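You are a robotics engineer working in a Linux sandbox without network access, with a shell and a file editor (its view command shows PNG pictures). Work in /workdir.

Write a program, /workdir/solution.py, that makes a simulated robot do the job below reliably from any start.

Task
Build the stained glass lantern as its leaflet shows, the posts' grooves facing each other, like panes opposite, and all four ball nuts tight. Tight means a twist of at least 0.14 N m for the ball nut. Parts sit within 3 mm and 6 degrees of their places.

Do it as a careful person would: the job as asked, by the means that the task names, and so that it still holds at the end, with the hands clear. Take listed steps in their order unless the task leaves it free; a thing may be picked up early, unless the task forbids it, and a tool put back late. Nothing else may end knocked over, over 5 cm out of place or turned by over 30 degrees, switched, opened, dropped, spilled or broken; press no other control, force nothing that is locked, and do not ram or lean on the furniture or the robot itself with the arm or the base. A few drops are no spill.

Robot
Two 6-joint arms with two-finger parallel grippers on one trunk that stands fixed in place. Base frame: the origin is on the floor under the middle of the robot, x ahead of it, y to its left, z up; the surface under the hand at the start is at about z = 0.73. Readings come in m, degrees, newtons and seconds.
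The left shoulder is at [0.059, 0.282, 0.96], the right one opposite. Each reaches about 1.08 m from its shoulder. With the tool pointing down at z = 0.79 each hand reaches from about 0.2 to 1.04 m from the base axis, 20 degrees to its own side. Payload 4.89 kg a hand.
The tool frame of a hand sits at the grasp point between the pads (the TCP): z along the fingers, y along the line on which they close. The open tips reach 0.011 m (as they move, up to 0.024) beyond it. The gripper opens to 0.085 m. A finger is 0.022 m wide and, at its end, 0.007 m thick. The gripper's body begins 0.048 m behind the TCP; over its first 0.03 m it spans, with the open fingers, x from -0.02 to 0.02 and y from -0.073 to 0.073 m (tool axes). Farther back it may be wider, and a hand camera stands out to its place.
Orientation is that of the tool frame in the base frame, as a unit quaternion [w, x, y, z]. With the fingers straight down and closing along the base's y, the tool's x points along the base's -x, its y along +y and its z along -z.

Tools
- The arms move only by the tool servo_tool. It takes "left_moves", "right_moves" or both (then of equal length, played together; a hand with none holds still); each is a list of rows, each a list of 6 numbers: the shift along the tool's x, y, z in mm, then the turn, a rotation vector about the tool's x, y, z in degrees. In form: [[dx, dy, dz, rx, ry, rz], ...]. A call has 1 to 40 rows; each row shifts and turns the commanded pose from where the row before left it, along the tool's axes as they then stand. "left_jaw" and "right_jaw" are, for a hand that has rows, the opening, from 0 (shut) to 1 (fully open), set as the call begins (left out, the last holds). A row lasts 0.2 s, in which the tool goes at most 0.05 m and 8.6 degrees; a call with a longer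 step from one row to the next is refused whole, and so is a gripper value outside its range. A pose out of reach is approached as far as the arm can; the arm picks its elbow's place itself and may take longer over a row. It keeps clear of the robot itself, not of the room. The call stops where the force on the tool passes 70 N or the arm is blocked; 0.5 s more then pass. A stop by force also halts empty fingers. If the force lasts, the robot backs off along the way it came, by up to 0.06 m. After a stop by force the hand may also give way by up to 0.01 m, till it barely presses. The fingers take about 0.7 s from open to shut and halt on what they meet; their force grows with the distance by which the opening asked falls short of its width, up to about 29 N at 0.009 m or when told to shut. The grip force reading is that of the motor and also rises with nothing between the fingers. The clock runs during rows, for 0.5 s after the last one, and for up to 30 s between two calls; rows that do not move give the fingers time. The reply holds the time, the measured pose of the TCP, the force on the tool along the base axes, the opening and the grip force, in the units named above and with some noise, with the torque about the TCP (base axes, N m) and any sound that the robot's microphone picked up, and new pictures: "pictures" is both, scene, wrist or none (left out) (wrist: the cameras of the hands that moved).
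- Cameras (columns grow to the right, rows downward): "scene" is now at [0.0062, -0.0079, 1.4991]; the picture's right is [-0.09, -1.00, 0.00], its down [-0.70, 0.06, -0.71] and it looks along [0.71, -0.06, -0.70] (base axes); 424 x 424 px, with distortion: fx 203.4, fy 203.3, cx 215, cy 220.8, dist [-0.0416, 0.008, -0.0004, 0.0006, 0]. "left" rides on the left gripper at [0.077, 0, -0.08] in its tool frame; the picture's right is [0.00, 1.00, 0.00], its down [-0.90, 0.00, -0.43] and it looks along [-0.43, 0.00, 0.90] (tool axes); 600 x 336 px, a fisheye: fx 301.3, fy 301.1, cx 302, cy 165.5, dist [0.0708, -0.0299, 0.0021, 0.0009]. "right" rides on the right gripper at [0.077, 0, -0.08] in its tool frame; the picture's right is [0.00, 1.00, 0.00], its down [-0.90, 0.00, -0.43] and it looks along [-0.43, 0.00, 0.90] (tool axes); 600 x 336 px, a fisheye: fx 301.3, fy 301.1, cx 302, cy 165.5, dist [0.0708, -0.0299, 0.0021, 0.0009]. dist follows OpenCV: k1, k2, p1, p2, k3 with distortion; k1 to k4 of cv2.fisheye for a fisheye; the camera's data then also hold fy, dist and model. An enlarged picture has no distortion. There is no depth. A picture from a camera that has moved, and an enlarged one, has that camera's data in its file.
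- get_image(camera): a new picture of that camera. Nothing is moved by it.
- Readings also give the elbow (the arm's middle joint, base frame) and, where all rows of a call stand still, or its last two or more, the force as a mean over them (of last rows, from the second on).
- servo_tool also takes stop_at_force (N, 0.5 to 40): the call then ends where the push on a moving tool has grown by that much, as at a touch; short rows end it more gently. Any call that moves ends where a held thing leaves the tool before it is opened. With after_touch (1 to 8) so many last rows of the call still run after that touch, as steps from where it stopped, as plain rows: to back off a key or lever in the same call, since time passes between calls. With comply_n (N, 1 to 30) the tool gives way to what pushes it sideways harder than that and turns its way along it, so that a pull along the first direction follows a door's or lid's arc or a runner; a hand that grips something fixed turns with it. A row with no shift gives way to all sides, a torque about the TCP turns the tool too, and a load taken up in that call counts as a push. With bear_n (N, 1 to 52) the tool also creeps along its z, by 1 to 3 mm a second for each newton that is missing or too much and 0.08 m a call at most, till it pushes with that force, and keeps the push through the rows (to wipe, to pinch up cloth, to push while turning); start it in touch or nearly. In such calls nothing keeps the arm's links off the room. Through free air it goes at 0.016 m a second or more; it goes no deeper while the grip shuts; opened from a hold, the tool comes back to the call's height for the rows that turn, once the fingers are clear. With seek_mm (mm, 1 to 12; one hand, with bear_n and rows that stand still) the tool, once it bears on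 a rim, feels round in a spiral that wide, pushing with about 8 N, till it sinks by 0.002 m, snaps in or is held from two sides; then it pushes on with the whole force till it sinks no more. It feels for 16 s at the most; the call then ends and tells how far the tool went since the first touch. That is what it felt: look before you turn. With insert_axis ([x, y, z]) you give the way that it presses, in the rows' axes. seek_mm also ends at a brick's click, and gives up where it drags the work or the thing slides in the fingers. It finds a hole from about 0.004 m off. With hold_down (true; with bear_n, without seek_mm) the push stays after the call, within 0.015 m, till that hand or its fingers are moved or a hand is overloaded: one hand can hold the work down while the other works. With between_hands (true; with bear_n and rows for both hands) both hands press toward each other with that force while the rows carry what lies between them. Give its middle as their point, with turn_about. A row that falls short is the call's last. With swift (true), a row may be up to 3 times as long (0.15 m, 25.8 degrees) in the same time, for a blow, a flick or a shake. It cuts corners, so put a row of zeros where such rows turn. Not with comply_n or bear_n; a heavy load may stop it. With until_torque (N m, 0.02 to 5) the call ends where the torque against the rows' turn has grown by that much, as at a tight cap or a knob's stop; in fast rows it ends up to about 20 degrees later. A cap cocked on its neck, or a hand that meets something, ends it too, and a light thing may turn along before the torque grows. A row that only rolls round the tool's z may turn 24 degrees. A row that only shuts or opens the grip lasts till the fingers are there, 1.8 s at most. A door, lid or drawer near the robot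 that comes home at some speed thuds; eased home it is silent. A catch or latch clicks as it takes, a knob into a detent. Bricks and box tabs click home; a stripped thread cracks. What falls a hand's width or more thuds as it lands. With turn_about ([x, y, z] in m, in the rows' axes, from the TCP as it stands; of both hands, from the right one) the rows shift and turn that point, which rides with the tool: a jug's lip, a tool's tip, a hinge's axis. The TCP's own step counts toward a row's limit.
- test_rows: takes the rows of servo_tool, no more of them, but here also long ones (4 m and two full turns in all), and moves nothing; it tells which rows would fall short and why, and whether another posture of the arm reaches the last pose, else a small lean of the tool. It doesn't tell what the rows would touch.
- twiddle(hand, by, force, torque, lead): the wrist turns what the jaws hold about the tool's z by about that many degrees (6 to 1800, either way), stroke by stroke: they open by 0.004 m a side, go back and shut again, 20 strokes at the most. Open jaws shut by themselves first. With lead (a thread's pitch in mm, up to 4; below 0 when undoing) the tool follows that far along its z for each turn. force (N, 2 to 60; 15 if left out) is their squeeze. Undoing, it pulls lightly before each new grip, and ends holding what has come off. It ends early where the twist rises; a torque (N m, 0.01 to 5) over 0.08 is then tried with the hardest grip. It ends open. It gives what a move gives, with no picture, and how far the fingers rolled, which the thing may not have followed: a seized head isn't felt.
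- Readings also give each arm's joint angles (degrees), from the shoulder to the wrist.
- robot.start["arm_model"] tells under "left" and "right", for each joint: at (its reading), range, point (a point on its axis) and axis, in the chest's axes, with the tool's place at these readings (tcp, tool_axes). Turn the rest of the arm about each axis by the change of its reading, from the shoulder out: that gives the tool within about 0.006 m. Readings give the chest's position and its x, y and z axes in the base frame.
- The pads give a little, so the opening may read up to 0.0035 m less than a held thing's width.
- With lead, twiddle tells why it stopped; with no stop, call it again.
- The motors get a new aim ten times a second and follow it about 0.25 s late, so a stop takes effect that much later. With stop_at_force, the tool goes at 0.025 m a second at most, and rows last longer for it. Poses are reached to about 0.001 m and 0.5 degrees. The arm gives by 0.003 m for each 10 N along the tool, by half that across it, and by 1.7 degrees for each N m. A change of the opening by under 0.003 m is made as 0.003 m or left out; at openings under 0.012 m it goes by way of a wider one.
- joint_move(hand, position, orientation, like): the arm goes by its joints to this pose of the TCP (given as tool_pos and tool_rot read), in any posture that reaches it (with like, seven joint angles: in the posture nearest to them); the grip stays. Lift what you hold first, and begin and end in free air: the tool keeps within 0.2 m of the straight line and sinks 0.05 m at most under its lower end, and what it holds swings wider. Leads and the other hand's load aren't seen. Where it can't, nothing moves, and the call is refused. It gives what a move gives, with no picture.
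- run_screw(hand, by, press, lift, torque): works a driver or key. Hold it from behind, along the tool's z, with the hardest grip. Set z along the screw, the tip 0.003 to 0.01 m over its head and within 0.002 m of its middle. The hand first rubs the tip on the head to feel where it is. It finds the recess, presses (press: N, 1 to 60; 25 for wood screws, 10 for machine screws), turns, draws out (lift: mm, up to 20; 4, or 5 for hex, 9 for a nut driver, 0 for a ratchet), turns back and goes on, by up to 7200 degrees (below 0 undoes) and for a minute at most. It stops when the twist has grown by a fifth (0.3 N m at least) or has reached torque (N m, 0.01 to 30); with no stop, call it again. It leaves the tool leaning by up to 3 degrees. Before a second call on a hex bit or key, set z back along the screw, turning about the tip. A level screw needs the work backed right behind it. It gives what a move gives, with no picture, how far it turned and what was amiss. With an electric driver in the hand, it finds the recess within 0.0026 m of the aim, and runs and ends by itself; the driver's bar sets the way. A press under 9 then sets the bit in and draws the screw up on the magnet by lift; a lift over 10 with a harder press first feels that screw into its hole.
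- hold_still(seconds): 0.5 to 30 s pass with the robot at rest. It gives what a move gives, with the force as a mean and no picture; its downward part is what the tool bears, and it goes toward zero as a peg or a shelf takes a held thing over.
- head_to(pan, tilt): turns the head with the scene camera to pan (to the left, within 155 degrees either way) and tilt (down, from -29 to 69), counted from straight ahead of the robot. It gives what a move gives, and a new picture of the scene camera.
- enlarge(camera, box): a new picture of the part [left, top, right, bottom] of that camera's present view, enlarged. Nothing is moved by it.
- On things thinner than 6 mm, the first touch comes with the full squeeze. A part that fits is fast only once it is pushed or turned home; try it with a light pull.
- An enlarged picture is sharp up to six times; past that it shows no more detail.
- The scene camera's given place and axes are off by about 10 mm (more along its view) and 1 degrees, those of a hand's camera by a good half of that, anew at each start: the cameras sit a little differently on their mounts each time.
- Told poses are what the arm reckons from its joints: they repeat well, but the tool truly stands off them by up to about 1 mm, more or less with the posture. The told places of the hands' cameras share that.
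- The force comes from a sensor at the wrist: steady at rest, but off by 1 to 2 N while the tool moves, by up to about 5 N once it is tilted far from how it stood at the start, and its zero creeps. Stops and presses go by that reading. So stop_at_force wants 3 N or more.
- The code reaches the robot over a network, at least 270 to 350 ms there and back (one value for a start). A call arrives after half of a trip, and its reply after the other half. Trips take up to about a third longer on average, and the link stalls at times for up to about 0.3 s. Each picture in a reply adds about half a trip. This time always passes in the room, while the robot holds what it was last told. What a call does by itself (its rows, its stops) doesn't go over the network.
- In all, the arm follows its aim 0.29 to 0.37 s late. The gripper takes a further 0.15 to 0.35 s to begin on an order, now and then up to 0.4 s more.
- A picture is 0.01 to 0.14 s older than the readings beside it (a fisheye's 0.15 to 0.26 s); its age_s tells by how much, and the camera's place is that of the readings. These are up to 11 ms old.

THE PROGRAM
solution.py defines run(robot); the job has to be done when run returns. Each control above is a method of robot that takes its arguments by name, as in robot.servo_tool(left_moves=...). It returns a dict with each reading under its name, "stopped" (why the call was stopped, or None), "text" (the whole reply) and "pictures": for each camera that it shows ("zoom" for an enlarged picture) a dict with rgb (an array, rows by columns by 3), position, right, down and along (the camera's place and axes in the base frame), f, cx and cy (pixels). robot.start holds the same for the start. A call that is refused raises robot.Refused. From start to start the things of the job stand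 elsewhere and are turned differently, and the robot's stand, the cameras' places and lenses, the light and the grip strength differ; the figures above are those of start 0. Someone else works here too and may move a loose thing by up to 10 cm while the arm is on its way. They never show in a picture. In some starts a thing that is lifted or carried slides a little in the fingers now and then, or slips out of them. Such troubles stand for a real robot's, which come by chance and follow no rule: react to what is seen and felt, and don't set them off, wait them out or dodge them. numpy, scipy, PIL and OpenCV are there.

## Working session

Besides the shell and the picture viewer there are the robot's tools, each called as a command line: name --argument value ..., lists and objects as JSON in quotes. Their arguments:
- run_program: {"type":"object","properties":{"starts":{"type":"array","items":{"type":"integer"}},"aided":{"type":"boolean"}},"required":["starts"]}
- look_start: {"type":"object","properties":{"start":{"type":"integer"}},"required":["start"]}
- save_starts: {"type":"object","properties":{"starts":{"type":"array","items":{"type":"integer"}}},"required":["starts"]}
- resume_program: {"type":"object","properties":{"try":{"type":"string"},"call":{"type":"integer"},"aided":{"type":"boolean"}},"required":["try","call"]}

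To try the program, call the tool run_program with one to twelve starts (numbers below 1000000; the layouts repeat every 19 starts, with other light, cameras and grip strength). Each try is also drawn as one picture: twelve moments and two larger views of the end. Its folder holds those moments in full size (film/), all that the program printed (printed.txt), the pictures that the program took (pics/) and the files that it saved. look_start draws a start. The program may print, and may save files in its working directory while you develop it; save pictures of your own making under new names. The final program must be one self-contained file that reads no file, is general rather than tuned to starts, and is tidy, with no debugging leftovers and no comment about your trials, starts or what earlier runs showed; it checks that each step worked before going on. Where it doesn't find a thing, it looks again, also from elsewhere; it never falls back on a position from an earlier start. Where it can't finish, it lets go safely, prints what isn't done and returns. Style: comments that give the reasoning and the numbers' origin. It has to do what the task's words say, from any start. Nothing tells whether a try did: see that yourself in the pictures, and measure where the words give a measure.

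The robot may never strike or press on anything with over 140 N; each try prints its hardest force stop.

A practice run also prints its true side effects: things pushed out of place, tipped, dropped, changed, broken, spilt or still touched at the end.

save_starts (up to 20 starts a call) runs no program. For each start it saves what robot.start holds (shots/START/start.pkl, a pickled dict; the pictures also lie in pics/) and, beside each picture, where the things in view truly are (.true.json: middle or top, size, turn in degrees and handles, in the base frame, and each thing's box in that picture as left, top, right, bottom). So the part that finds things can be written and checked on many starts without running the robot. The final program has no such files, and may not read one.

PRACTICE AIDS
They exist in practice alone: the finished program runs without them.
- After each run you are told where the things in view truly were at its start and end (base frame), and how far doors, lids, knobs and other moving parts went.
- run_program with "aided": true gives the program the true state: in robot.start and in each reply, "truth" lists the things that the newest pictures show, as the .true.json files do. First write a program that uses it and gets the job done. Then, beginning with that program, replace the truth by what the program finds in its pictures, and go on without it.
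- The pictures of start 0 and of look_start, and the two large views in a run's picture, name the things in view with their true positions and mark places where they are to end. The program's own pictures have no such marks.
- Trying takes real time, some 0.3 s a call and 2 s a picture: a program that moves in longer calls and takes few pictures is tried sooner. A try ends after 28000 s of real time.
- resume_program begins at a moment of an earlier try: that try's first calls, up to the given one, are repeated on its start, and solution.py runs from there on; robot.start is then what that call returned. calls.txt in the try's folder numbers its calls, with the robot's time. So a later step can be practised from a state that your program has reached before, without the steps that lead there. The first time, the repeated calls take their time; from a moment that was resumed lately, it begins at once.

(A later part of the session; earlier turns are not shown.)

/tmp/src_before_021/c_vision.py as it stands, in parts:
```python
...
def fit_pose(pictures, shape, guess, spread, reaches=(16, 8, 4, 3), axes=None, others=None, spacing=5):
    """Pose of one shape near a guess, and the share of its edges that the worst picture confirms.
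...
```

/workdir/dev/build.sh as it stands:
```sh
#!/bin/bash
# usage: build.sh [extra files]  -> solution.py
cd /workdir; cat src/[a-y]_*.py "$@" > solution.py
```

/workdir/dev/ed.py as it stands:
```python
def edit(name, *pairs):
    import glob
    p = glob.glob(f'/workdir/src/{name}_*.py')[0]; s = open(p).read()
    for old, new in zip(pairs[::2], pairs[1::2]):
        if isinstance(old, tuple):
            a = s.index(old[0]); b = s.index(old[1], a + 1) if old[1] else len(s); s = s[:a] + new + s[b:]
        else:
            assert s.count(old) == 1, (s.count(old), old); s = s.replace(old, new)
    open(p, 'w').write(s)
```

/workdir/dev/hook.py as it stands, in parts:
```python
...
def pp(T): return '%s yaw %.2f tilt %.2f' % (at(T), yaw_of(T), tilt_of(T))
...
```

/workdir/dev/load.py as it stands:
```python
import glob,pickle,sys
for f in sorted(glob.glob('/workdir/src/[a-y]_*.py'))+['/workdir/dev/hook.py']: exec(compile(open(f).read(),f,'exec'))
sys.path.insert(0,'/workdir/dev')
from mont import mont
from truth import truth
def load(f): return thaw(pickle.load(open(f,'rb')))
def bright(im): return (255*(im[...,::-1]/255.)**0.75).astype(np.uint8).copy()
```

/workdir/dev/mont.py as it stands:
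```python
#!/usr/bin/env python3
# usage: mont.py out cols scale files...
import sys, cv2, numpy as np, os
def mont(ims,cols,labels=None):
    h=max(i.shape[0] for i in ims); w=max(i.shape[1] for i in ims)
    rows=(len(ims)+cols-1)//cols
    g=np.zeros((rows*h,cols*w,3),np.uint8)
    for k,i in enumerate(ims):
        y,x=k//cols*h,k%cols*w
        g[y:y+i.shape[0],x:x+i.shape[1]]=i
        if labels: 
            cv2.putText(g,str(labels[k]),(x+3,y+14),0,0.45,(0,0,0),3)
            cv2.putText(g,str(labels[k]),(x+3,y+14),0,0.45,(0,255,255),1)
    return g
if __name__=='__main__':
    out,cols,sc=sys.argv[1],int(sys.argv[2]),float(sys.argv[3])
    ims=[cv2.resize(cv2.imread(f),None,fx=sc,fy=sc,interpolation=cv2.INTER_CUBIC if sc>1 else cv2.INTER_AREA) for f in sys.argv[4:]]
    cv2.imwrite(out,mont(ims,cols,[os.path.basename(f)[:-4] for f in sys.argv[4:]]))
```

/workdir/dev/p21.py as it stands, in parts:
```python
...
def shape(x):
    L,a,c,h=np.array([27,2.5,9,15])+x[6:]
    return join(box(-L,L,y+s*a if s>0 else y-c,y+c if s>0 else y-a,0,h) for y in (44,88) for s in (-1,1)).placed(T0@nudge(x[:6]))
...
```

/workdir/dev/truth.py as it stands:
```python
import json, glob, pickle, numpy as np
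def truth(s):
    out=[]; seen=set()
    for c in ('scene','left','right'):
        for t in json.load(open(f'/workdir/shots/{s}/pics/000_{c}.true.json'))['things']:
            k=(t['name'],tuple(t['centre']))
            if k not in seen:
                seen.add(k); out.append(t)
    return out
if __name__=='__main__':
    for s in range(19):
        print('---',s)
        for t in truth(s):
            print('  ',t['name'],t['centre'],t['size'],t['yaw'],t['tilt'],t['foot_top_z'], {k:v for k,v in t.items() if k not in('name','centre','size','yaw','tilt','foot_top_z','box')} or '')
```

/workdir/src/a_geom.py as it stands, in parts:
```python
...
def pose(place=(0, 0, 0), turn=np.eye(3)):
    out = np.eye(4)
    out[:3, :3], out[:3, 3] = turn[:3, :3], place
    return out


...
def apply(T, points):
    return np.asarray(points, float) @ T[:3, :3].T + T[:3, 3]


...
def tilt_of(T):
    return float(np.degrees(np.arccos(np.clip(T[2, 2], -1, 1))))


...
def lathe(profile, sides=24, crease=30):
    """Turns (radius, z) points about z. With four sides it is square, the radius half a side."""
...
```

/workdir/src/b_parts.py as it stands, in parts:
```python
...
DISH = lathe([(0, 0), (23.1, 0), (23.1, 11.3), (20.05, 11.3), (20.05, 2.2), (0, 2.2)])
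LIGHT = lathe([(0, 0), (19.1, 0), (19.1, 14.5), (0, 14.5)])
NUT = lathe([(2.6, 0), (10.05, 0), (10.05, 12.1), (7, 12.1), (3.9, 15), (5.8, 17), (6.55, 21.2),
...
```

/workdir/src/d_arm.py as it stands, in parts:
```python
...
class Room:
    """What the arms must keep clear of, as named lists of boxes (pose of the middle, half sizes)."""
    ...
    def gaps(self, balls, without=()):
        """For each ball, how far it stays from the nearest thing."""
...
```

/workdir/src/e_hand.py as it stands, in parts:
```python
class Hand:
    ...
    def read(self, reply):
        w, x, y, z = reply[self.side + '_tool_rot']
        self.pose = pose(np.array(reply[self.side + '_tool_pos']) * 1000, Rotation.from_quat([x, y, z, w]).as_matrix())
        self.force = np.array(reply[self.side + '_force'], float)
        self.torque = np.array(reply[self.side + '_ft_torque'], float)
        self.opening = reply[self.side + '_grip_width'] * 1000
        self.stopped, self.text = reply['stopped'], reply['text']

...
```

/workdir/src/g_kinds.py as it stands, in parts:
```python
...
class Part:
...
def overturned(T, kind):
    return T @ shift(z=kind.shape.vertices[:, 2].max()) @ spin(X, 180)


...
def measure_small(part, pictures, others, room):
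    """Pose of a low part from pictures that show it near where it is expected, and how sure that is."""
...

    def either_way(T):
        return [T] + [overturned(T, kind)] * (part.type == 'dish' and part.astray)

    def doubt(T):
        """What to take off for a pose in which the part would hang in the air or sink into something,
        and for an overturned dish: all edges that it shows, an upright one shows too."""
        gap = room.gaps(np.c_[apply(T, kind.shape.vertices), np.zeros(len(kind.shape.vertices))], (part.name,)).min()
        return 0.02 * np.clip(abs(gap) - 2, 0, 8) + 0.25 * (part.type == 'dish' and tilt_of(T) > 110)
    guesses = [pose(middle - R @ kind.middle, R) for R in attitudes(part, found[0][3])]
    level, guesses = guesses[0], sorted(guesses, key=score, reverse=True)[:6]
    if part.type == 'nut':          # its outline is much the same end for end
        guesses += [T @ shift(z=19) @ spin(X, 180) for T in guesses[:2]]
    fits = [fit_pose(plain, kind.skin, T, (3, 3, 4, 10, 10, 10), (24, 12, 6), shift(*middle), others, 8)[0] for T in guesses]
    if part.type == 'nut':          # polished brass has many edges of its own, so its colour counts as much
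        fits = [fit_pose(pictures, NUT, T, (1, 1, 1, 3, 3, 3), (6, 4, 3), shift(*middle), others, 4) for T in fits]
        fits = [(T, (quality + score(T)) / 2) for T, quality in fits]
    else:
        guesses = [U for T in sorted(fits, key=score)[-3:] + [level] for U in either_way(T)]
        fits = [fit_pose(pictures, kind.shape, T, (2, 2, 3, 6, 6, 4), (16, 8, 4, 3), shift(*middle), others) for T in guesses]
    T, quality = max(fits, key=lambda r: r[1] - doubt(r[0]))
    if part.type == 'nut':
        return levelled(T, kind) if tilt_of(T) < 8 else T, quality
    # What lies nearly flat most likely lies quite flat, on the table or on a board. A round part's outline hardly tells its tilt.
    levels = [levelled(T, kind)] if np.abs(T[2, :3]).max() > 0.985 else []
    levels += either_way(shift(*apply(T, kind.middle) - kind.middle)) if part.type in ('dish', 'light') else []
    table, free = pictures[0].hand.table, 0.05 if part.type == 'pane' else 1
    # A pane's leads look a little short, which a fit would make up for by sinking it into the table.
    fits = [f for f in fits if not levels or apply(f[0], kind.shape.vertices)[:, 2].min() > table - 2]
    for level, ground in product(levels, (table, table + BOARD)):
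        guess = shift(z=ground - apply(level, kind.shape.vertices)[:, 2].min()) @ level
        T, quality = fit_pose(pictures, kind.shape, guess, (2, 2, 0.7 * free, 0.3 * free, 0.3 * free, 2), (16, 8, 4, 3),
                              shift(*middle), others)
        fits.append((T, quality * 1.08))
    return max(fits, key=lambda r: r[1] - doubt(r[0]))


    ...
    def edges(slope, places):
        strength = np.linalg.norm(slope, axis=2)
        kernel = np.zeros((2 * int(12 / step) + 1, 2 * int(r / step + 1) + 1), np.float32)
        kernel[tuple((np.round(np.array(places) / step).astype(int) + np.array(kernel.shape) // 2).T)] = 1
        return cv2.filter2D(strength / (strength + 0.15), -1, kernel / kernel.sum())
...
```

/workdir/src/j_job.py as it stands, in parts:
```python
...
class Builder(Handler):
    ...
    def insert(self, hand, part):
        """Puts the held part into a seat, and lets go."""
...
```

```bash
cd /workdir && sed -n '/^def lathe/,/^def prism/p' src/a_geom.py | head -40; cat > dev/q17.py <<'E'
exec(open('/workdir/dev/load.py').read())
RIM=lathe([(20.05,11.3),(20.05,11.2)])
def job(f):
    part,P,others,things=load(f); room=Room(); room.things=things; part.astray=True
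    T,q=measure_small(part,P,others,room)
    U=overturned(T,part.kind) if tilt_of(T)>90 else T
    return f[5:], tilt_of(T), q, [fit_pose([p],RIM,U,(.3,.3,.3,.3,.3,.3),(3,3))[1] for p in P], [fit_pose([p],DISH,U,(.3,.3,.3,.3,.3,.3),(3,3))[1] for p in P]
for f in sorted(glob.glob('runs/02[2-3]_*/data/*m_dish*')):
    r=job(f)
    if r[2]>0: print(r[0],'%.0f %.2f'%r[1:3],np.array(r[3]),np.array(r[4]))
E
python3 dev/q17.py
```

```text
def lathe(profile, sides=24, crease=30):
    """Turns (radius, z) points about z. With four sides it is square, the radius half a side."""
    profile = np.asarray(profile, float)
    angles = (np.arange(sides) + 0.5) * 2 * np.pi / sides
    ring = np.c_[np.cos(angles), np.sin(angles)] * (np.sqrt(2) if sides == 4 else 1)
    vertices = [(*(r * d), z) for r, z in profile for d in ring]
    slope = [heading(d) for d in np.diff(profile, axis=0)]
    faces, edges = [], []
    for i, (r, _) in enumerate(profile):
        for k in range(sides):
            a, b = i * sides + k, i * sides + (k + 1) % sides
            last = i == len(profile) - 1
            if not last:
                faces.append((a, b, b + sides, a + sides))
                if abs(profile[i + 1, 1] - profile[i, 1]) > 0.01:
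                    before = i * sides + (k - 1) % sides
                    edges.append((a, a + sides, -1, -1) if sides == 4 else (a, a + sides, a, before))
            if r > 0.01:
                sharp = i == 0 or last or abs(wrap(slope[i] - slope[i - 1])) > crease
                edges.append((a, b, -1, -1) if sharp else (a, b, a, a - sides))
    return Shape(vertices, faces, edges)


def prism(outline, z0, z1):
022_start51/data/010_m_dish.pkl 0 0.94 [0.87 1.  ] [0.89 0.96]
022_start63/data/011_m_dish.pkl 0 0.99 [0.98 0.84] [0.95 0.91]
022_start65/data/012_m_dish.pkl 0 0.99 [0.89 0.97] [0.91 0.91]
022_start65/data/019_m_dish.pkl 0 0.92 [0.92 0.76] [0.88 0.87]
022_start67/data/010_m_dish.pkl 0 0.94 [0.86 1.  ] [0.9  0.95]
022_start67/data/021_m_dish.pkl 1 0.84 [0.96 0.97] [0.86 0.83]
022_start68/data/009_m_dish.pkl 0 0.80 [0.93 0.89] [0.9  0.91]
022_start69/data/007_m_dish.pkl 0 0.99 [0.92 0.99] [0.92 0.96]
022_start69/data/016_m_dish.pkl 0 0.92 [0.93 0.89] [0.96 0.92]
022_start70/data/012_m_dish.pkl 0 0.84 [0.88 0.9 ] [0.93 0.93]
022_start71/data/008_m_dish.pkl 0 0.90 [0.96 0.82] [0.92 0.87]
022_start72/data/014_m_dish.pkl 0 0.95 [0.89 1.  ] [0.89 0.94]
022_start73/data/006_m_dish.pkl 0 0.94 [0.91 0.9 ] [0.91 0.92]
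022_start73/data/009_m_dish.pkl 0 0.97 [0.75 0.87] [0.88 0.91]
022_start74/data/008_m_dish.pkl 0 0.96 [1.   0.84] [0.93 0.88]
022_start75/data/008_m_dish.pkl 0 0.98 [0.97 0.83] [0.94 0.91]
023_start67/data/011_m_dish.pkl 1 0.92 [0.99 0.95] [0.94 0.89]
023_start69/data/008_m_dish.pkl 0 0.96 [0.97 0.91] [0.96 0.91]
023_start69/data/012_m_dish.pkl 180 0.98 [0.06 0.03] [0.49 0.5 ]
023_start69/data/014_m_dish.pkl 180 0.98 [0.01 0.08] [0.46 0.54]
023_start69/data/027_m_dish.pkl 178 0.82 [0.07 0.05] [0.47 0.55]
023_start69/data/030_m_dish.pkl 179 0.92 [0.07 0.05] [0.54 0.47]
023_start69/data/033_m_dish.pkl 179 0.98 [0.05 0.07] [0.52 0.47]
023_start69/data/044_m_dish.pkl 178 0.94 [0.05 0.06] [0.46 0.53]
023_start69/data/047_m_dish.pkl 179 0.97 [0.02 0.05] [0.52 0.48]
023_start69/data/050_m_dish.pkl 178 0.92 [0.05 0.06] [0.51 0.47]
023_start69/data/061_m_dish.pkl 180 0.89 [0.04 0.03] [0.49 0.5 ]
023_start69/data/064_m_dish.pkl 179 0.95 [0.08 0.07] [0.53 0.49]
023_start69/data/067_m_dish.pkl 178 0.83 [0.08 0.09] [0.49 0.46]
023_start69/data/078_m_dish.pkl 178 0.98 [0.11 0.03] [0.49 0.49]
023_start69/data/081_m_dish.pkl 179 0.94 [0.03 0.03] [0.51 0.46]
023_start69/data/084_m_dish.pkl 180 0.91 [0.03 0.06] [0.48 0.49]
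023_start72/data/014_m_dish.pkl 0 0.99 [0.88 1.  ] [0.92 0.94]
023_start76/data/005_m_dish.pkl 0 0.98 [0.93 1.  ] [0.92 0.95]
023_start77/data/008_m_dish.pkl 0 0.98 [0.78 0.94] [0.9  0.92]
023_start77/data/011_m_dish.pkl 180 1.01 [0.73 0.83] [0.84 0.87]
023_start77/data/013_m_dish.pkl 0 0.95 [0.83 0.97] [0.89 0.93]
023_start78/data/011_m_dish.pkl 0 0.98 [0.9  0.91] [0.92 0.91]
023_start78/data/014_m_dish.pkl 0 0.98 [0.85 1.  ] [0.91 0.94]
023_start79/data/018_m_dish.pkl 16 0.85 [0.98 0.91] [0.92 0.94]
023_start79/data/021_m_dish.pkl 17 0.90 [0.84 0.98] [0.92 0.96]
023_start79/data/023_m_dish.pkl 17 0.84 [1.   0.88] [0.99 0.85]
023_start80/data/008_m_dish.pkl 0 0.94 [0.99 0.82] [0.97 0.89]
023_start80/data/010_m_dish.pkl 0 0.75 [0.8 1. ] [0.91 0.96]
023_start80/data/012_m_dish.pkl 1 0.57 [1.   0.82] [0.95 0.9 ]
023_start81/data/008_m_dish.pkl 0 0.97 [0.81 1.  ] [0.92 0.93]
023_start82/data/011_m_dish.pkl 0 0.87 [0.94 0.85] [0.93 0.92]
```

```bash
cd /workdir && python3 - <<'E'
import sys
sys.path.insert(0,'dev')
from ed import edit
edit('g', ("    def either_way(T):", "    guesses = [pose(middle"),
'''    def either_way(T):
        return [T] + [overturned(T, kind)] * (part.type == 'dish' and part.astray)

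    def afloat(T):
        """What to take off for a pose in which the part would hang in the air or sink into something."""
        gap = room.gaps(np.c_[apply(T, kind.shape.vertices), np.zeros(len(kind.shape.vertices))], (part.name,)).min()
        return 0.02 * np.clip(abs(gap) - 2, 0, 8)
''',
"    T, quality = max(fits, key=lambda r: r[1] - doubt(r[0]))", "    T, quality = max(fits, key=lambda r: r[1] - afloat(r[0]))",
"    return max(fits, key=lambda r: r[1] - doubt(r[0]))", """    T, quality = max(fits, key=lambda r: r[1] - afloat(r[0]))
    if part.type == 'dish' and abs(T[2, 2]) > 0.5:      # only the edge of its hollow tells which way up it lies
        T = T if T[2, 2] > 0 else overturned(T, kind)
        if part.astray and max(fit_pose([p], HOLLOW, T, [0.3] * 6, (3, 3))[1] for p in pictures) < 0.35:
            T = overturned(T, kind)
    return T, quality""")
edit('b', "LIGHT = lathe(", "HOLLOW = lathe([(20.05, 11.3)])\nLIGHT = lathe(")
E
python3 - <<'E'
exec(open('/workdir/dev/load.py').read())
print(HOLLOW.faces.shape, HOLLOW.edges.shape)
for f in ['runs/023_start77/data/011_m_dish.pkl','runs/023_start69/data/012_m_dish.pkl','runs/023_start79/data/018_m_dish.pkl']:
    part,P,others,things=load(f); room=Room(); room.things=things; part.astray=True
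    T,q=measure_small(part,P,others,room); print(pp(T),q)
E
dev/build.sh dev/hook.py dev/t7.py
```

```text
(0, 4) (24, 4)
[357.5  -40.87 730.76] yaw 0.17 tilt 0.32 1.0057499742507936
[ 544.04 -261.21  750.68] yaw 0.41 tilt 179.86 0.9791769862174988
[ 721.95 -311.4   737.43] yaw 2.20 tilt 16.45 0.9117646813392639
```

run_program --starts '[57,60,61,37,36,80,83,84,85,86,87,88]'

```text
start 57: the program ran to its end; ended at 291 s after 131 calls; force stops 0; side effects: none; picture: runs/025_start57/film.png
truly, at the start (base frame, m): lantern base middle [0.717, -0.031, 0.805], turned -94.0 degrees; candle dish middle [0.539, -0.066, 0.736], turned 128.0 degrees; tea light middle [0.866, 0.027, 0.738], turned -75.0 degrees; grooved corner post middle [0.602, 0.22, 0.795], turned -177.0 degrees; grooved corner post middle [0.604, 0.176, 0.795], turned 93.0 degrees; grooved corner post middle [0.607, 0.132, 0.795], turned -87.0 degrees; grooved corner post middle [0.609, 0.088, 0.795], turned 93.0 degrees; tulip pane middle [0.732, 0.229, 0.794], turned -177.0 degrees; diamond pane middle [0.739, 0.097, 0.794], turned -177.0 degrees; tulip pane middle [0.734, 0.185, 0.794], turned -177.0 degrees; diamond pane middle [0.736, 0.141, 0.794], turned -177.0 degrees; top frame middle [0.84, -0.194, 0.756], turned 87.0 degrees; lantern roof middle [0.698, -0.445, 0.756], turned -158.0 degrees; ball nut middle [0.623, -0.256, 0.74], turned 161.0 degrees; ball nut middle [0.921, -0.243, 0.74], turned -114.0 degrees; ball nut middle [0.921, -0.089, 0.74], turned -9.0 degrees
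truly, at the end (base frame, m): lantern base middle [0.717, -0.031, 0.805], turned -94.0 degrees; candle dish middle [0.717, -0.031, 0.758], turned 107.0 degrees; tea light middle [0.866, 0.027, 0.738], turned -75.0 degrees; grooved corner post middle [0.602, 0.22, 0.795], turned -177.0 degrees; grooved corner post middle [0.604, 0.176, 0.795], turned 93.0 degrees; grooved corner post middle [0.607, 0.132, 0.795], turned -87.0 degrees; grooved corner post middle [0.609, 0.088, 0.795], turned 93.0 degrees; tulip pane middle [0.732, 0.229, 0.794], turned -177.0 degrees; diamond pane middle [0.739, 0.097, 0.794], turned -177.0 degrees; tulip pane middle [0.734, 0.185, 0.794], turned -177.0 degrees; diamond pane middle [0.736, 0.141, 0.794], turned -177.0 degrees; top frame middle [0.84, -0.194, 0.756], turned 87.0 degrees; lantern roof middle [0.698, -0.445, 0.756], turned -158.0 degrees; ball nut middle [0.623, -0.256, 0.74], turned 161.0 degrees; ball nut middle [0.921, -0.243, 0.74], turned -114.0 degrees; ball nut middle [0.921, -0.089, 0.74], turned -9.0 degrees
Stopped: experiment over.
Not built in: light, post 1, post 2, post 3, post 4, pane 1, pane 2, pane 3, pane 4, frame, nut 1, nut 2, nut 3, nut 4, roof.

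start 60: the program ran to its end; ended at 212 s after 85 calls; force stops 0; side effects: none; picture: runs/025_start60/film.png
truly, at the start (base frame, m): lantern base middle [0.84, -0.022, 0.805], turned -94.0 degrees; candle dish middle [0.721, -0.311, 0.742], turned -134.0 degrees; tea light middle [0.813, -0.131, 0.745], turned -114.0 degrees; grooved corner post middle [0.722, 0.287, 0.795], turned 177.0 degrees; grooved corner post middle [0.719, 0.243, 0.795], turned 87.0 degrees; grooved corner post middle [0.717, 0.199, 0.795], turned -93.0 degrees; grooved corner post middle [0.714, 0.155, 0.795], turned 87.0 degrees; tulip pane middle [0.852, 0.282, 0.794], turned 177.0 degrees; diamond pane middle [0.844, 0.15, 0.794], turned 177.0 degrees; tulip pane middle [0.849, 0.238, 0.794], turned 177.0 degrees; diamond pane middle [0.847, 0.194, 0.794], turned 177.0 degrees; top frame middle [0.933, -0.207, 0.756], turned 90.0 degrees; lantern roof middle [0.758, -0.434, 0.756], turned 36.0 degrees; ball nut middle [0.954, -0.403, 0.74], turned -17.0 degrees; ball nut middle [0.968, -0.364, 0.74], turned -101.0 degrees; ball nut middle [0.949, -0.031, 0.74], turned 77.0 degrees
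truly, at the end (base frame, m): lantern base middle [0.77, 0.004, 0.805], turned -80.0 degrees; candle dish middle [0.549, -0.176, 0.753], turned -71.0 degrees; tea light middle [0.813, -0.131, 0.745], turned -114.0 degrees; grooved corner post middle [0.722, 0.287, 0.795], turned 177.0 degrees; grooved corner post middle [0.719, 0.243, 0.795], turned 87.0 degrees; grooved corner post middle [0.717, 0.199, 0.795], turned -93.0 degrees; grooved corner post middle [0.714, 0.155, 0.795], turned 87.0 degrees; tulip pane middle [0.852, 0.282, 0.794], turned 177.0 degrees; diamond pane middle [0.844, 0.15, 0.794], turned 177.0 degrees; tulip pane middle [0.849, 0.238, 0.794], turned 177.0 degrees; diamond pane middle [0.847, 0.194, 0.794], turned 177.0 degrees; top frame middle [0.933, -0.207, 0.756], turned 90.0 degrees; lantern roof middle [0.758, -0.434, 0.756], turned 36.0 degrees; ball nut middle [0.954, -0.403, 0.74], turned -17.0 degrees; ball nut middle [0.968, -0.364, 0.74], turned -101.0 degrees; ball nut middle [0.949, -0.031, 0.74], turned 77.0 degrees
Stopped: the dish is no longer where it was.
Not built in: dish, light, post 1, post 2, post 3, post 4, pane 1, pane 2, pane 3, pane 4, frame, nut 1, nut 2, nut 3, nut 4, roof.

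start 61: the program ran to its end; ended at 1022 s after 477 calls; force stops 0; side effects: none; picture: runs/025_start61/film.png
truly, at the start (base frame, m): lantern base middle [0.605, -0.073, 0.805], turned -4.0 degrees; candle dish middle [0.614, -0.26, 0.746], turned -60.0 degrees; tea light middle [0.821, -0.448, 0.738], turned -68.0 degrees; grooved corner post middle [0.539, 0.221, 0.795], turned 174.0 degrees; grooved corner post middle [0.535, 0.177, 0.795], turned 84.0 degrees; grooved corner post middle [0.53, 0.134, 0.795], turned -96.0 degrees; grooved corner post middle [0.526, 0.09, 0.795], turned 84.0 degrees; tulip pane middle [0.669, 0.21, 0.794], turned 174.0 degrees; diamond pane middle [0.656, 0.079, 0.794], turned 174.0 degrees; tulip pane middle [0.664, 0.166, 0.794], turned 174.0 degrees; diamond pane middle [0.66, 0.122, 0.794], turned 174.0 degrees; top frame middle [0.74, -0.239, 0.756], turned 92.0 degrees; lantern roof middle [0.383, -0.169, 0.756], turned -115.0 degrees; ball nut middle [0.576, -0.401, 0.739], turned -46.0 degrees; ball nut middle [0.758, -0.36, 0.75], turned -69.0 degrees; ball nut middle [0.567, -0.189, 0.75], turned -163.0 degrees
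truly, at the end (base frame, m): lantern base middle [0.605, -0.073, 0.805], turned -4.0 degrees; candle dish middle [0.605, -0.073, 0.758], turned -68.0 degrees; tea light middle [0.431, -0.055, 0.749], turned 15.0 degrees; grooved corner post middle [0.539, 0.221, 0.795], turned 174.0 degrees; grooved corner post middle [0.535, 0.177, 0.795], turned 84.0 degrees; grooved corner post middle [0.53, 0.134, 0.795], turned -96.0 degrees; grooved corner post middle [0.526, 0.09, 0.795], turned 84.0 degrees; tulip pane middle [0.669, 0.21, 0.794], turned 174.0 degrees; diamond pane middle [0.656, 0.079, 0.794], turned 174.0 degrees; tulip pane middle [0.664, 0.166, 0.794], turned 174.0 degrees; diamond pane middle [0.66, 0.122, 0.794], turned 174.0 degrees; top frame middle [0.74, -0.239, 0.756], turned 92.0 degrees; lantern roof middle [0.383, -0.169, 0.756], turned -115.0 degrees; ball nut middle [0.576, -0.401, 0.739], turned -46.0 degrees; ball nut middle [0.763, -0.359, 0.75], turned 11.0 degrees; ball nut middle [0.357, -0.015, 0.742], turned -40.0 degrees
light: the light was not recognised
light: the light was not recognised
light: the light was not recognised
light: the light was not recognised
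light: the light was not found
light: the light was not recognised
light: the light was not recognised
Stopped: the light could not be built in.
Not built in: light, post 1, post 2, post 3, post 4, pane 1, pane 2, pane 3, pane 4, frame, nut 1, nut 2, nut 3, nut 4, roof.

start 37: the program ran to its end; ended at 187 s after 71 calls; force stops 0; side effects: none; picture: runs/025_start37/film.png
truly, at the start (base frame, m): lantern base middle [0.596, -0.04, 0.805], turned -80.0 degrees; candle dish middle [0.28, -0.19, 0.736], turned -123.0 degrees; tea light middle [0.54, -0.236, 0.748], turned -61.0 degrees; grooved corner post middle [0.481, 0.278, 0.795], turned 175.0 degrees; grooved corner post middle [0.477, 0.234, 0.795], turned 85.0 degrees; grooved corner post middle [0.473, 0.191, 0.795], turned -95.0 degrees; grooved corner post middle [0.469, 0.147, 0.795], turned 85.0 degrees; tulip pane middle [0.611, 0.268, 0.794], turned 175.0 degrees; diamond pane middle [0.599, 0.137, 0.794], turned 175.0 degrees; tulip pane middle [0.607, 0.224, 0.794], turned 175.0 degrees; diamond pane middle [0.603, 0.181, 0.794], turned 175.0 degrees; top frame middle [0.659, -0.252, 0.756], turned 90.0 degrees; lantern roof middle [0.344, -0.023, 0.756], turned 155.0 degrees; ball nut middle [0.38, -0.157, 0.74], turned -128.0 degrees; ball nut middle [0.455, -0.038, 0.74], turned -86.0 degrees; ball nut middle [0.467, -0.253, 0.75], turned -173.0 degrees
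truly, at the end (base frame, m): lantern base middle [0.596, -0.04, 0.805], turned -80.0 degrees; candle dish middle [0.28, -0.19, 0.736], turned -123.0 degrees; tea light middle [0.533, -0.313, 0.748], turned -59.0 degrees; grooved corner post middle [0.481, 0.278, 0.795], turned 175.0 degrees; grooved corner post middle [0.477, 0.234, 0.795], turned 85.0 degrees; grooved corner post middle [0.473, 0.191, 0.795], turned -95.0 degrees; grooved corner post middle [0.469, 0.147, 0.795], turned 85.0 degrees; tulip pane middle [0.611, 0.268, 0.794], turned 175.0 degrees; diamond pane middle [0.599, 0.137, 0.794], turned 175.0 degrees; tulip pane middle [0.607, 0.224, 0.794], turned 175.0 degrees; diamond pane middle [0.603, 0.181, 0.794], turned 175.0 degrees; top frame middle [0.659, -0.252, 0.756], turned 90.0 degrees; lantern roof middle [0.344, -0.023, 0.756], turned 155.0 degrees; ball nut middle [0.38, -0.157, 0.74], turned -128.0 degrees; ball nut middle [0.26, 0.064, 0.742], turned 99.0 degrees; ball nut middle [0.468, -0.258, 0.75], turned -83.0 degrees
Stopped: the light is no longer where it was.
Not built in: dish, light, post 1, post 2, post 3, post 4, pane 1, pane 2, pane 3, pane 4, frame, nut 1, nut 2, nut 3, nut 4, roof.

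start 36: the program ran to its end; ended at 261 s after 97 calls; force stops 0; side effects: none; picture: runs/025_start36/film.png
truly, at the start (base frame, m): lantern base middle [0.548, -0.023, 0.805], turned 8.0 degrees; candle dish middle [0.378, 0.035, 0.736], turned -101.0 degrees; tea light middle [0.424, -0.172, 0.744], turned -59.0 degrees; grooved corner post middle [0.439, 0.243, 0.795], turned -158.0 degrees; grooved corner post middle [0.455, 0.202, 0.795], turned 112.0 degrees; grooved corner post middle [0.472, 0.162, 0.795], turned -68.0 degrees; grooved corner post middle [0.489, 0.121, 0.795], turned 112.0 degrees; tulip pane middle [0.558, 0.294, 0.794], turned -158.0 degrees; diamond pane middle [0.608, 0.172, 0.794], turned -158.0 degrees; tulip pane middle [0.575, 0.253, 0.794], turned -158.0 degrees; diamond pane middle [0.592, 0.212, 0.794], turned -158.0 degrees; top frame middle [0.633, -0.207, 0.756], turned 90.0 degrees; lantern roof middle [0.686, -0.076, 0.756], turned 58.0 degrees; ball nut middle [0.448, -0.396, 0.74], turned -175.0 degrees; ball nut middle [0.653, -0.379, 0.74], turned -55.0 degrees; ball nut middle [0.403, -0.241, 0.74], turned -145.0 degrees
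truly, at the end (base frame, m): lantern base middle [0.548, -0.023, 0.805], turned 8.0 degrees; candle dish middle [0.378, 0.035, 0.736], turned -101.0 degrees; tea light middle [0.424, -0.172, 0.744], turned -59.0 degrees; grooved corner post middle [0.439, 0.243, 0.795], turned -158.0 degrees; grooved corner post middle [0.455, 0.202, 0.795], turned 112.0 degrees; grooved corner post middle [0.472, 0.162, 0.795], turned -68.0 degrees; grooved corner post middle [0.489, 0.121, 0.795], turned 112.0 degrees; tulip pane middle [0.558, 0.294, 0.794], turned -158.0 degrees; diamond pane middle [0.608, 0.172, 0.794], turned -158.0 degrees; tulip pane middle [0.575, 0.253, 0.794], turned -158.0 degrees; diamond pane middle [0.592, 0.212, 0.794], turned -158.0 degrees; top frame middle [0.633, -0.207, 0.756], turned 90.0 degrees; lantern roof middle [0.263, 0.057, 0.756], turned 100.0 degrees; ball nut middle [0.448, -0.396, 0.74], turned -175.0 degrees; ball nut middle [0.653, -0.379, 0.74], turned -55.0 degrees; ball nut middle [0.403, -0.241, 0.74], turned -145.0 degrees
Stopped: experiment over.
Not built in: dish, light, post 1, post 2, post 3, post 4, pane 1, pane 2, pane 3, pane 4, frame, nut 1, nut 2, nut 3, nut 4, roof.

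start 80: the program ran to its end; ended at 3059 s after 1237 calls; force stops 0; side effects: none; picture: runs/025_start80/film.png
truly, at the start (base frame, m): lantern base middle [0.606, -0.073, 0.805], turned -4.0 degrees; candle dish middle [0.614, -0.26, 0.746], turned -60.0 degrees; tea light middle [0.822, -0.448, 0.738], turned -68.0 degrees; grooved corner post middle [0.539, 0.221, 0.795], turned 174.0 degrees; grooved corner post middle [0.535, 0.178, 0.795], turned 84.0 degrees; grooved corner post middle [0.53, 0.134, 0.795], turned -96.0 degrees; grooved corner post middle [0.526, 0.09, 0.795], turned 84.0 degrees; tulip pane middle [0.669, 0.21, 0.794], turned 174.0 degrees; diamond pane middle [0.656, 0.079, 0.794], turned 174.0 degrees; tulip pane middle [0.664, 0.166, 0.794], turned 174.0 degrees; diamond pane middle [0.66, 0.123, 0.794], turned 174.0 degrees; top frame middle [0.74, -0.239, 0.756], turned 92.0 degrees; lantern roof middle [0.384, -0.169, 0.756], turned -115.0 degrees; ball nut middle [0.576, -0.401, 0.739], turned -46.0 degrees; ball nut middle [0.758, -0.36, 0.75], turned -69.0 degrees; ball nut middle [0.567, -0.189, 0.75], turned -163.0 degrees
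truly, at the end (base frame, m): lantern base middle [0.605, -0.073, 0.805], turned -4.0 degrees; candle dish middle [0.605, -0.073, 0.758], turned -20.0 degrees; tea light middle [0.605, -0.073, 0.763], turned -42.0 degrees; grooved corner post middle [0.653, -0.031, 0.807], turned 176.0 degrees; grooved corner post middle [0.647, -0.121, 0.807], turned 87.0 degrees; grooved corner post middle [0.563, -0.024, 0.807], turned -94.0 degrees; grooved corner post middle [0.557, -0.115, 0.807], turned -3.0 degrees; tulip pane middle [0.607, -0.027, 0.806], turned 176.0 degrees; diamond pane middle [0.559, -0.071, 0.806], turned 85.0 degrees; tulip pane middle [0.602, -0.118, 0.806], turned 176.0 degrees; diamond pane middle [0.65, -0.076, 0.806], turned 86.0 degrees; top frame middle [0.604, -0.072, 0.866], turned 86.0 degrees; lantern roof middle [0.604, -0.072, 0.89], turned -94.0 degrees; ball nut middle [0.647, -0.121, 0.882], turned 10.0 degrees; ball nut middle [0.557, -0.114, 0.882], turned -39.0 degrees; ball nut middle [0.653, -0.031, 0.882], turned -80.0 degrees
The lantern is built, and all four nuts are tight.

start 83: the program ran to its end; ended at 2851 s after 1040 calls; force stops 0; side effects: none; picture: runs/025_start83/film.png
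truly, at the start (base frame, m): lantern base middle [0.691, -0.058, 0.805], turned -175.0 degrees; candle dish middle [0.462, -0.368, 0.745], turned 179.0 degrees; tea light middle [0.726, -0.389, 0.748], turned 28.0 degrees; grooved corner post middle [0.538, 0.233, 0.795], turned 175.0 degrees; grooved corner post middle [0.534, 0.189, 0.795], turned 85.0 degrees; grooved corner post middle [0.53, 0.146, 0.795], turned -95.0 degrees; grooved corner post middle [0.526, 0.102, 0.795], turned 85.0 degrees; tulip pane middle [0.667, 0.223, 0.794], turned 175.0 degrees; diamond pane middle [0.655, 0.091, 0.794], turned 175.0 degrees; tulip pane middle [0.663, 0.179, 0.794], turned 175.0 degrees; diamond pane middle [0.659, 0.135, 0.794], turned 175.0 degrees; top frame middle [0.658, -0.259, 0.756], turned 93.0 degrees; lantern roof middle [0.523, -0.209, 0.766], turned -180.0 degrees; ball nut middle [0.683, -0.455, 0.74], turned 39.0 degrees; ball nut middle [0.614, -0.455, 0.74], turned -87.0 degrees; ball nut middle [0.47, -0.139, 0.74], turned -156.0 degrees
truly, at the end (base frame, m): lantern base middle [0.666, -0.057, 0.805], turned -172.0 degrees; candle dish middle [0.666, -0.056, 0.758], turned -121.0 degrees; tea light middle [0.667, -0.057, 0.763], turned 34.0 degrees; grooved corner post middle [0.705, -0.006, 0.807], turned -172.0 degrees; grooved corner post middle [0.717, -0.095, 0.807], turned 100.0 degrees; grooved corner post middle [0.615, -0.018, 0.807], turned -82.0 degrees; grooved corner post middle [0.628, -0.108, 0.807], turned 8.0 degrees; tulip pane middle [0.66, -0.013, 0.806], turned -173.0 degrees; diamond pane middle [0.711, -0.051, 0.806], turned 97.0 degrees; tulip pane middle [0.671, -0.101, 0.806], turned -172.0 degrees; diamond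 pane middle [0.622, -0.062, 0.806], turned 98.0 degrees; top frame middle [0.667, -0.056, 0.866], turned 97.0 degrees; lantern roof middle [0.667, -0.055, 0.89], turned -173.0 degrees; ball nut middle [0.705, -0.006, 0.882], turned -134.0 degrees; ball nut middle [0.628, -0.107, 0.882], turned 25.0 degrees; ball nut middle [0.717, -0.095, 0.882], turned -9.0 degrees
dish: it slipped out of the fingers
The lantern is built, and all four nuts are tight.

start 84: the program ran to its end; ended at 2471 s after 800 calls; force stops 0; side effects: none; picture: runs/025_start84/film.png
truly, at the start (base frame, m): lantern base middle [0.833, -0.019, 0.805], turned 82.0 degrees; candle dish middle [0.68, -0.08, 0.736], turned 140.0 degrees; tea light middle [0.866, -0.343, 0.748], turned -62.0 degrees; grooved corner post middle [0.692, 0.268, 0.795], turned -175.0 degrees; grooved corner post middle [0.695, 0.224, 0.795], turned 95.0 degrees; grooved corner post middle [0.699, 0.18, 0.795], turned -85.0 degrees; grooved corner post middle [0.702, 0.136, 0.795], turned 95.0 degrees; tulip pane middle [0.821, 0.28, 0.794], turned -175.0 degrees; diamond pane middle [0.832, 0.148, 0.794], turned -175.0 degrees; tulip pane middle [0.825, 0.236, 0.794], turned -175.0 degrees; diamond pane middle [0.828, 0.192, 0.794], turned -175.0 degrees; top frame middle [0.851, -0.207, 0.756], turned 92.0 degrees; lantern roof middle [0.519, -0.313, 0.756], turned 41.0 degrees; ball nut middle [0.752, -0.189, 0.75], turned -172.0 degrees; ball nut middle [0.69, 0.016, 0.74], turned -155.0 degrees; ball nut middle [0.571, -0.073, 0.74], turned -102.0 degrees
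truly, at the end (base frame, m): lantern base middle [0.77, 0.018, 0.805], turned 84.0 degrees; candle dish middle [0.769, 0.018, 0.758], turned 122.0 degrees; tea light middle [0.77, 0.017, 0.763], turned -67.0 degrees; grooved corner post middle [0.82, 0.058, 0.807], turned 174.0 degrees; grooved corner post middle [0.72, -0.022, 0.807], turned -6.0 degrees; grooved corner post middle [0.73, 0.068, 0.807], turned -96.0 degrees; grooved corner post middle [0.81, -0.032, 0.807], turned 84.0 degrees; tulip pane middle [0.776, 0.062, 0.806], turned 174.0 degrees; diamond pane middle [0.725, 0.023, 0.806], turned -97.0 degrees; tulip pane middle [0.764, -0.026, 0.806], turned 174.0 degrees; diamond pane middle [0.815, 0.013, 0.806], turned -97.0 degrees; top frame middle [0.77, 0.018, 0.866], turned 84.0 degrees; lantern roof middle [0.771, 0.018, 0.89], turned 84.0 degrees; ball nut middle [0.819, 0.058, 0.882], turned 172.0 degrees; ball nut middle [0.73, 0.067, 0.882], turned -49.0 degrees; ball nut middle [0.72, -0.022, 0.882], turned -47.0 degrees
post 4: the post 4 sticks on its way down
The lantern is built, and all four nuts are tight.

start 85: the program ran to its end; ended at 5993 s after 3391 calls; force stops 0; side effects: none; picture: runs/025_start85/film.png
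truly, at the start (base frame, m): lantern base middle [0.569, -0.041, 0.805], turned -11.0 degrees; candle dish middle [0.573, -0.445, 0.736], turned -147.0 degrees; tea light middle [0.605, -0.366, 0.744], turned -18.0 degrees; grooved corner post middle [0.527, 0.265, 0.795], turned 163.0 degrees; grooved corner post middle [0.514, 0.223, 0.795], turned 73.0 degrees; grooved corner post middle [0.502, 0.18, 0.795], turned -107.0 degrees; grooved corner post middle [0.489, 0.138, 0.795], turned 73.0 degrees; tulip pane middle [0.652, 0.229, 0.794], turned 163.0 degrees; diamond pane middle [0.614, 0.103, 0.794], turned 163.0 degrees; tulip pane middle [0.639, 0.187, 0.794], turned 163.0 degrees; diamond pane middle [0.627, 0.145, 0.794], turned 163.0 degrees; top frame middle [0.633, -0.207, 0.756], turned 90.0 degrees; lantern roof middle [0.422, -0.344, 0.764], turned 168.0 degrees; ball nut middle [0.423, -0.023, 0.74], turned 156.0 degrees; ball nut middle [0.721, -0.126, 0.74], turned -106.0 degrees; ball nut middle [0.72, -0.322, 0.74], turned 22.0 degrees
truly, at the end (base frame, m): lantern base middle [0.569, -0.041, 0.805], turned -11.0 degrees; candle dish middle [0.569, -0.041, 0.758], turned -138.0 degrees; tea light middle [0.569, -0.041, 0.763], turned 59.0 degrees; grooved corner post middle [0.622, -0.005, 0.807], turned 168.0 degrees; grooved corner post middle [0.605, -0.094, 0.807], turned 79.0 degrees; grooved corner post middle [0.517, -0.077, 0.807], turned -101.0 degrees; grooved corner post middle [0.533, 0.012, 0.807], turned -101.0 degrees; tulip pane middle [0.561, -0.086, 0.806], turned 169.0 degrees; diamond pane middle [0.621, 0.076, 0.757], turned 157.0 degrees; tulip pane middle [0.577, 0.003, 0.806], turned 169.0 degrees; diamond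 pane middle [0.63, 0.152, 0.794], turned 164.0 degrees; top frame middle [0.633, -0.207, 0.756], turned 90.0 degrees; lantern roof middle [0.422, -0.344, 0.764], turned 168.0 degrees; ball nut middle [0.335, 0.005, 0.742], turned -76.0 degrees; ball nut middle [0.336, -0.063, 0.742], turned -58.0 degrees; ball nut middle [0.72, -0.322, 0.74], turned 22.0 degrees
pane 1: the pane 1 does not go in
pane 1: the pane 1 does not go in
pane 3: the pane 3 does not go in
pane 3: the pane 3 does not go in
pane 4: the pane 4 does not go in
pane 4: the pane 4 does not go in
pane 3: the pane 3 does not go in
pane 3: the pane 3 does not go in
pane 4: the pane 4 does not go in
pane 4: the pane 4 does not go in
pane 3: the pane 3 does not go in
pane 3: the pane 3 does not go in
pane 4: the fingers missed the pane 4
pane 4: the fingers missed the pane 4
pane 3: the left hand has no clear way
Stopped: the pane 3 could not be built in.
Not built in: pane 3, pane 4, frame, nut 1, nut 2, nut 3, nut 4, roof.

start 86: the program ran to its end; ended at 1498 s after 769 calls; force stops 0; side effects: none; picture: runs/025_start86/film.png
truly, at the start (base frame, m): lantern base middle [0.704, -0.019, 0.805], turned 91.0 degrees; candle dish middle [0.706, -0.263, 0.746], turned -79.0 degrees; tea light middle [0.563, -0.003, 0.738], turned -172.0 degrees; grooved corner post middle [0.614, 0.273, 0.795], turned 175.0 degrees; grooved corner post middle [0.61, 0.229, 0.795], turned 85.0 degrees; grooved corner post middle [0.606, 0.186, 0.795], turned -95.0 degrees; grooved corner post middle [0.602, 0.142, 0.795], turned 85.0 degrees; tulip pane middle [0.744, 0.264, 0.794], turned 175.0 degrees; diamond pane middle [0.732, 0.132, 0.794], turned 175.0 degrees; tulip pane middle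 [0.74, 0.22, 0.794], turned 175.0 degrees; diamond pane middle [0.736, 0.176, 0.794], turned 175.0 degrees; top frame middle [0.834, -0.179, 0.756], turned 91.0 degrees; lantern roof middle [0.663, -0.393, 0.756], turned -6.0 degrees; ball nut middle [0.603, -0.278, 0.74], turned 178.0 degrees; ball nut middle [0.896, -0.293, 0.75], turned -72.0 degrees; ball nut middle [0.568, -0.116, 0.74], turned -178.0 degrees
truly, at the end (base frame, m): lantern base middle [0.704, -0.019, 0.805], turned 91.0 degrees; candle dish middle [0.704, -0.02, 0.758], turned -36.0 degrees; tea light middle [0.704, -0.02, 0.763], turned -169.0 degrees; grooved corner post middle [0.748, 0.026, 0.807], turned -178.0 degrees; grooved corner post middle [0.75, -0.063, 0.807], turned 93.0 degrees; grooved corner post middle [0.659, 0.025, 0.807], turned -89.0 degrees; grooved corner post middle [0.661, -0.065, 0.807], turned 3.0 degrees; tulip pane middle [0.703, 0.025, 0.806], turned -179.0 degrees; diamond pane middle [0.659, -0.02, 0.806], turned 91.0 degrees; tulip pane middle [0.706, -0.064, 0.806], turned -179.0 degrees; diamond pane middle [0.749, -0.019, 0.806], turned 91.0 degrees; top frame middle [0.756, -0.064, 0.831], turned 71.0 degrees; lantern roof middle [0.663, -0.393, 0.756], turned -6.0 degrees; ball nut middle [0.603, -0.278, 0.74], turned 178.0 degrees; ball nut middle [0.897, -0.292, 0.75], turned 19.0 degrees; ball nut middle [0.455, 0.032, 0.742], turned -46.0 degrees
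pane 4: it slipped out of the fingers
frame: it slipped out of the fingers
frame: the frame was not found
frame: the frame was not found
frame: the frame was not found
frame: the frame was not found
frame: the frame was not found
frame: the frame was not found
Stopped: the frame could not be built in.
Not built in: frame, nut 1, nut 2, nut 3, nut 4, roof.

start 87: the program ran to its end; ended at 2474 s after 841 calls; force stops 0; side effects: none; picture: runs/025_start87/film.png
truly, at the start (base frame, m): lantern base middle [0.786, -0.005, 0.805], turned -91.0 degrees; candle dish middle [0.654, -0.196, 0.746], turned -143.0 degrees; tea light middle [0.546, -0.154, 0.738], turned 151.0 degrees; grooved corner post middle [0.661, 0.26, 0.795], turned 175.0 degrees; grooved corner post middle [0.657, 0.216, 0.795], turned 85.0 degrees; grooved corner post middle [0.653, 0.173, 0.795], turned -95.0 degrees; grooved corner post middle [0.65, 0.129, 0.795], turned 85.0 degrees; tulip pane middle [0.79, 0.251, 0.794], turned 175.0 degrees; diamond pane middle [0.779, 0.12, 0.794], turned 175.0 degrees; tulip pane middle [0.787, 0.207, 0.794], turned 175.0 degrees; diamond pane middle [0.783, 0.163, 0.794], turned 175.0 degrees; top frame middle [0.837, -0.195, 0.756], turned 89.0 degrees; lantern roof middle [0.592, -0.019, 0.756], turned -61.0 degrees; ball nut middle [0.82, -0.37, 0.74], turned 28.0 degrees; ball nut middle [0.884, -0.358, 0.742], turned -104.0 degrees; ball nut middle [0.614, -0.307, 0.74], turned 152.0 degrees
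truly, at the end (base frame, m): lantern base middle [0.751, -0.021, 0.805], turned -109.0 degrees; candle dish middle [0.751, -0.021, 0.758], turned -150.0 degrees; tea light middle [0.751, -0.021, 0.763], turned 149.0 degrees; grooved corner post middle [0.808, 0.007, 0.807], turned 158.0 degrees; grooved corner post middle [0.693, -0.049, 0.807], turned -19.0 degrees; grooved corner post middle [0.722, 0.036, 0.807], turned -109.0 degrees; grooved corner post middle [0.778, -0.078, 0.807], turned 72.0 degrees; tulip pane middle [0.766, 0.022, 0.806], turned 161.0 degrees; diamond pane middle [0.793, -0.036, 0.806], turned -109.0 degrees; tulip pane middle [0.735, -0.063, 0.806], turned 161.0 degrees; diamond pane middle [0.708, -0.006, 0.806], turned -109.0 degrees; top frame middle [0.75, -0.02, 0.866], turned 71.0 degrees; lantern roof middle [0.75, -0.02, 0.89], turned -108.0 degrees; ball nut middle [0.723, 0.036, 0.882], turned -140.0 degrees; ball nut middle [0.778, -0.078, 0.882], turned -108.0 degrees; ball nut middle [0.693, -0.049, 0.882], turned -43.0 degrees
The lantern is built, and all four nuts are tight.

start 88: the program ran to its end; ended at 2515 s after 872 calls; force stops 0; side effects: none; picture: runs/025_start88/film.png
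truly, at the start (base frame, m): lantern base middle [0.558, -0.156, 0.805], turned -93.0 degrees; candle dish middle [0.527, -0.346, 0.746], turned -13.0 degrees; tea light middle [0.453, -0.526, 0.738], turned -64.0 degrees; grooved corner post middle [0.452, 0.191, 0.795], turned 174.0 degrees; grooved corner post middle [0.447, 0.147, 0.795], turned 84.0 degrees; grooved corner post middle [0.443, 0.103, 0.795], turned -96.0 degrees; grooved corner post middle [0.438, 0.059, 0.795], turned 84.0 degrees; tulip pane middle [0.581, 0.179, 0.794], turned 174.0 degrees; diamond pane middle [0.568, 0.048, 0.794], turned 174.0 degrees; tulip pane middle [0.577, 0.135, 0.794], turned 174.0 degrees; diamond pane middle [0.572, 0.092, 0.794], turned 174.0 degrees; top frame middle [0.633, -0.307, 0.756], turned 90.0 degrees; lantern roof middle [0.366, -0.086, 0.756], turned 35.0 degrees; ball nut middle [0.693, -0.478, 0.74], turned -72.0 degrees; ball nut middle [0.403, -0.405, 0.74], turned 179.0 degrees; ball nut middle [0.397, -0.203, 0.74], turned 79.0 degrees
truly, at the end (base frame, m): lantern base middle [0.557, -0.156, 0.805], turned -93.0 degrees; candle dish middle [0.558, -0.156, 0.758], turned -27.0 degrees; tea light middle [0.557, -0.157, 0.763], turned 23.0 degrees; grooved corner post middle [0.605, -0.114, 0.807], turned 176.0 degrees; grooved corner post middle [0.6, -0.203, 0.807], turned 87.0 degrees; grooved corner post middle [0.515, -0.109, 0.807], turned -92.0 degrees; grooved corner post middle [0.511, -0.199, 0.807], turned -3.0 degrees; tulip pane middle [0.56, -0.111, 0.806], turned 177.0 degrees; diamond pane middle [0.603, -0.158, 0.806], turned 87.0 degrees; tulip pane middle [0.555, -0.201, 0.806], turned 177.0 degrees; diamond pane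 middle [0.514, -0.154, 0.806], turned 87.0 degrees; top frame middle [0.558, -0.156, 0.866], turned 87.0 degrees; lantern roof middle [0.558, -0.156, 0.89], turned -3.0 degrees; ball nut middle [0.515, -0.109, 0.882], turned -16.0 degrees; ball nut middle [0.605, -0.114, 0.882], turned -51.0 degrees; ball nut middle [0.51, -0.199, 0.882], turned -129.0 degrees
The lantern is built, and all four nuts are tight.
```

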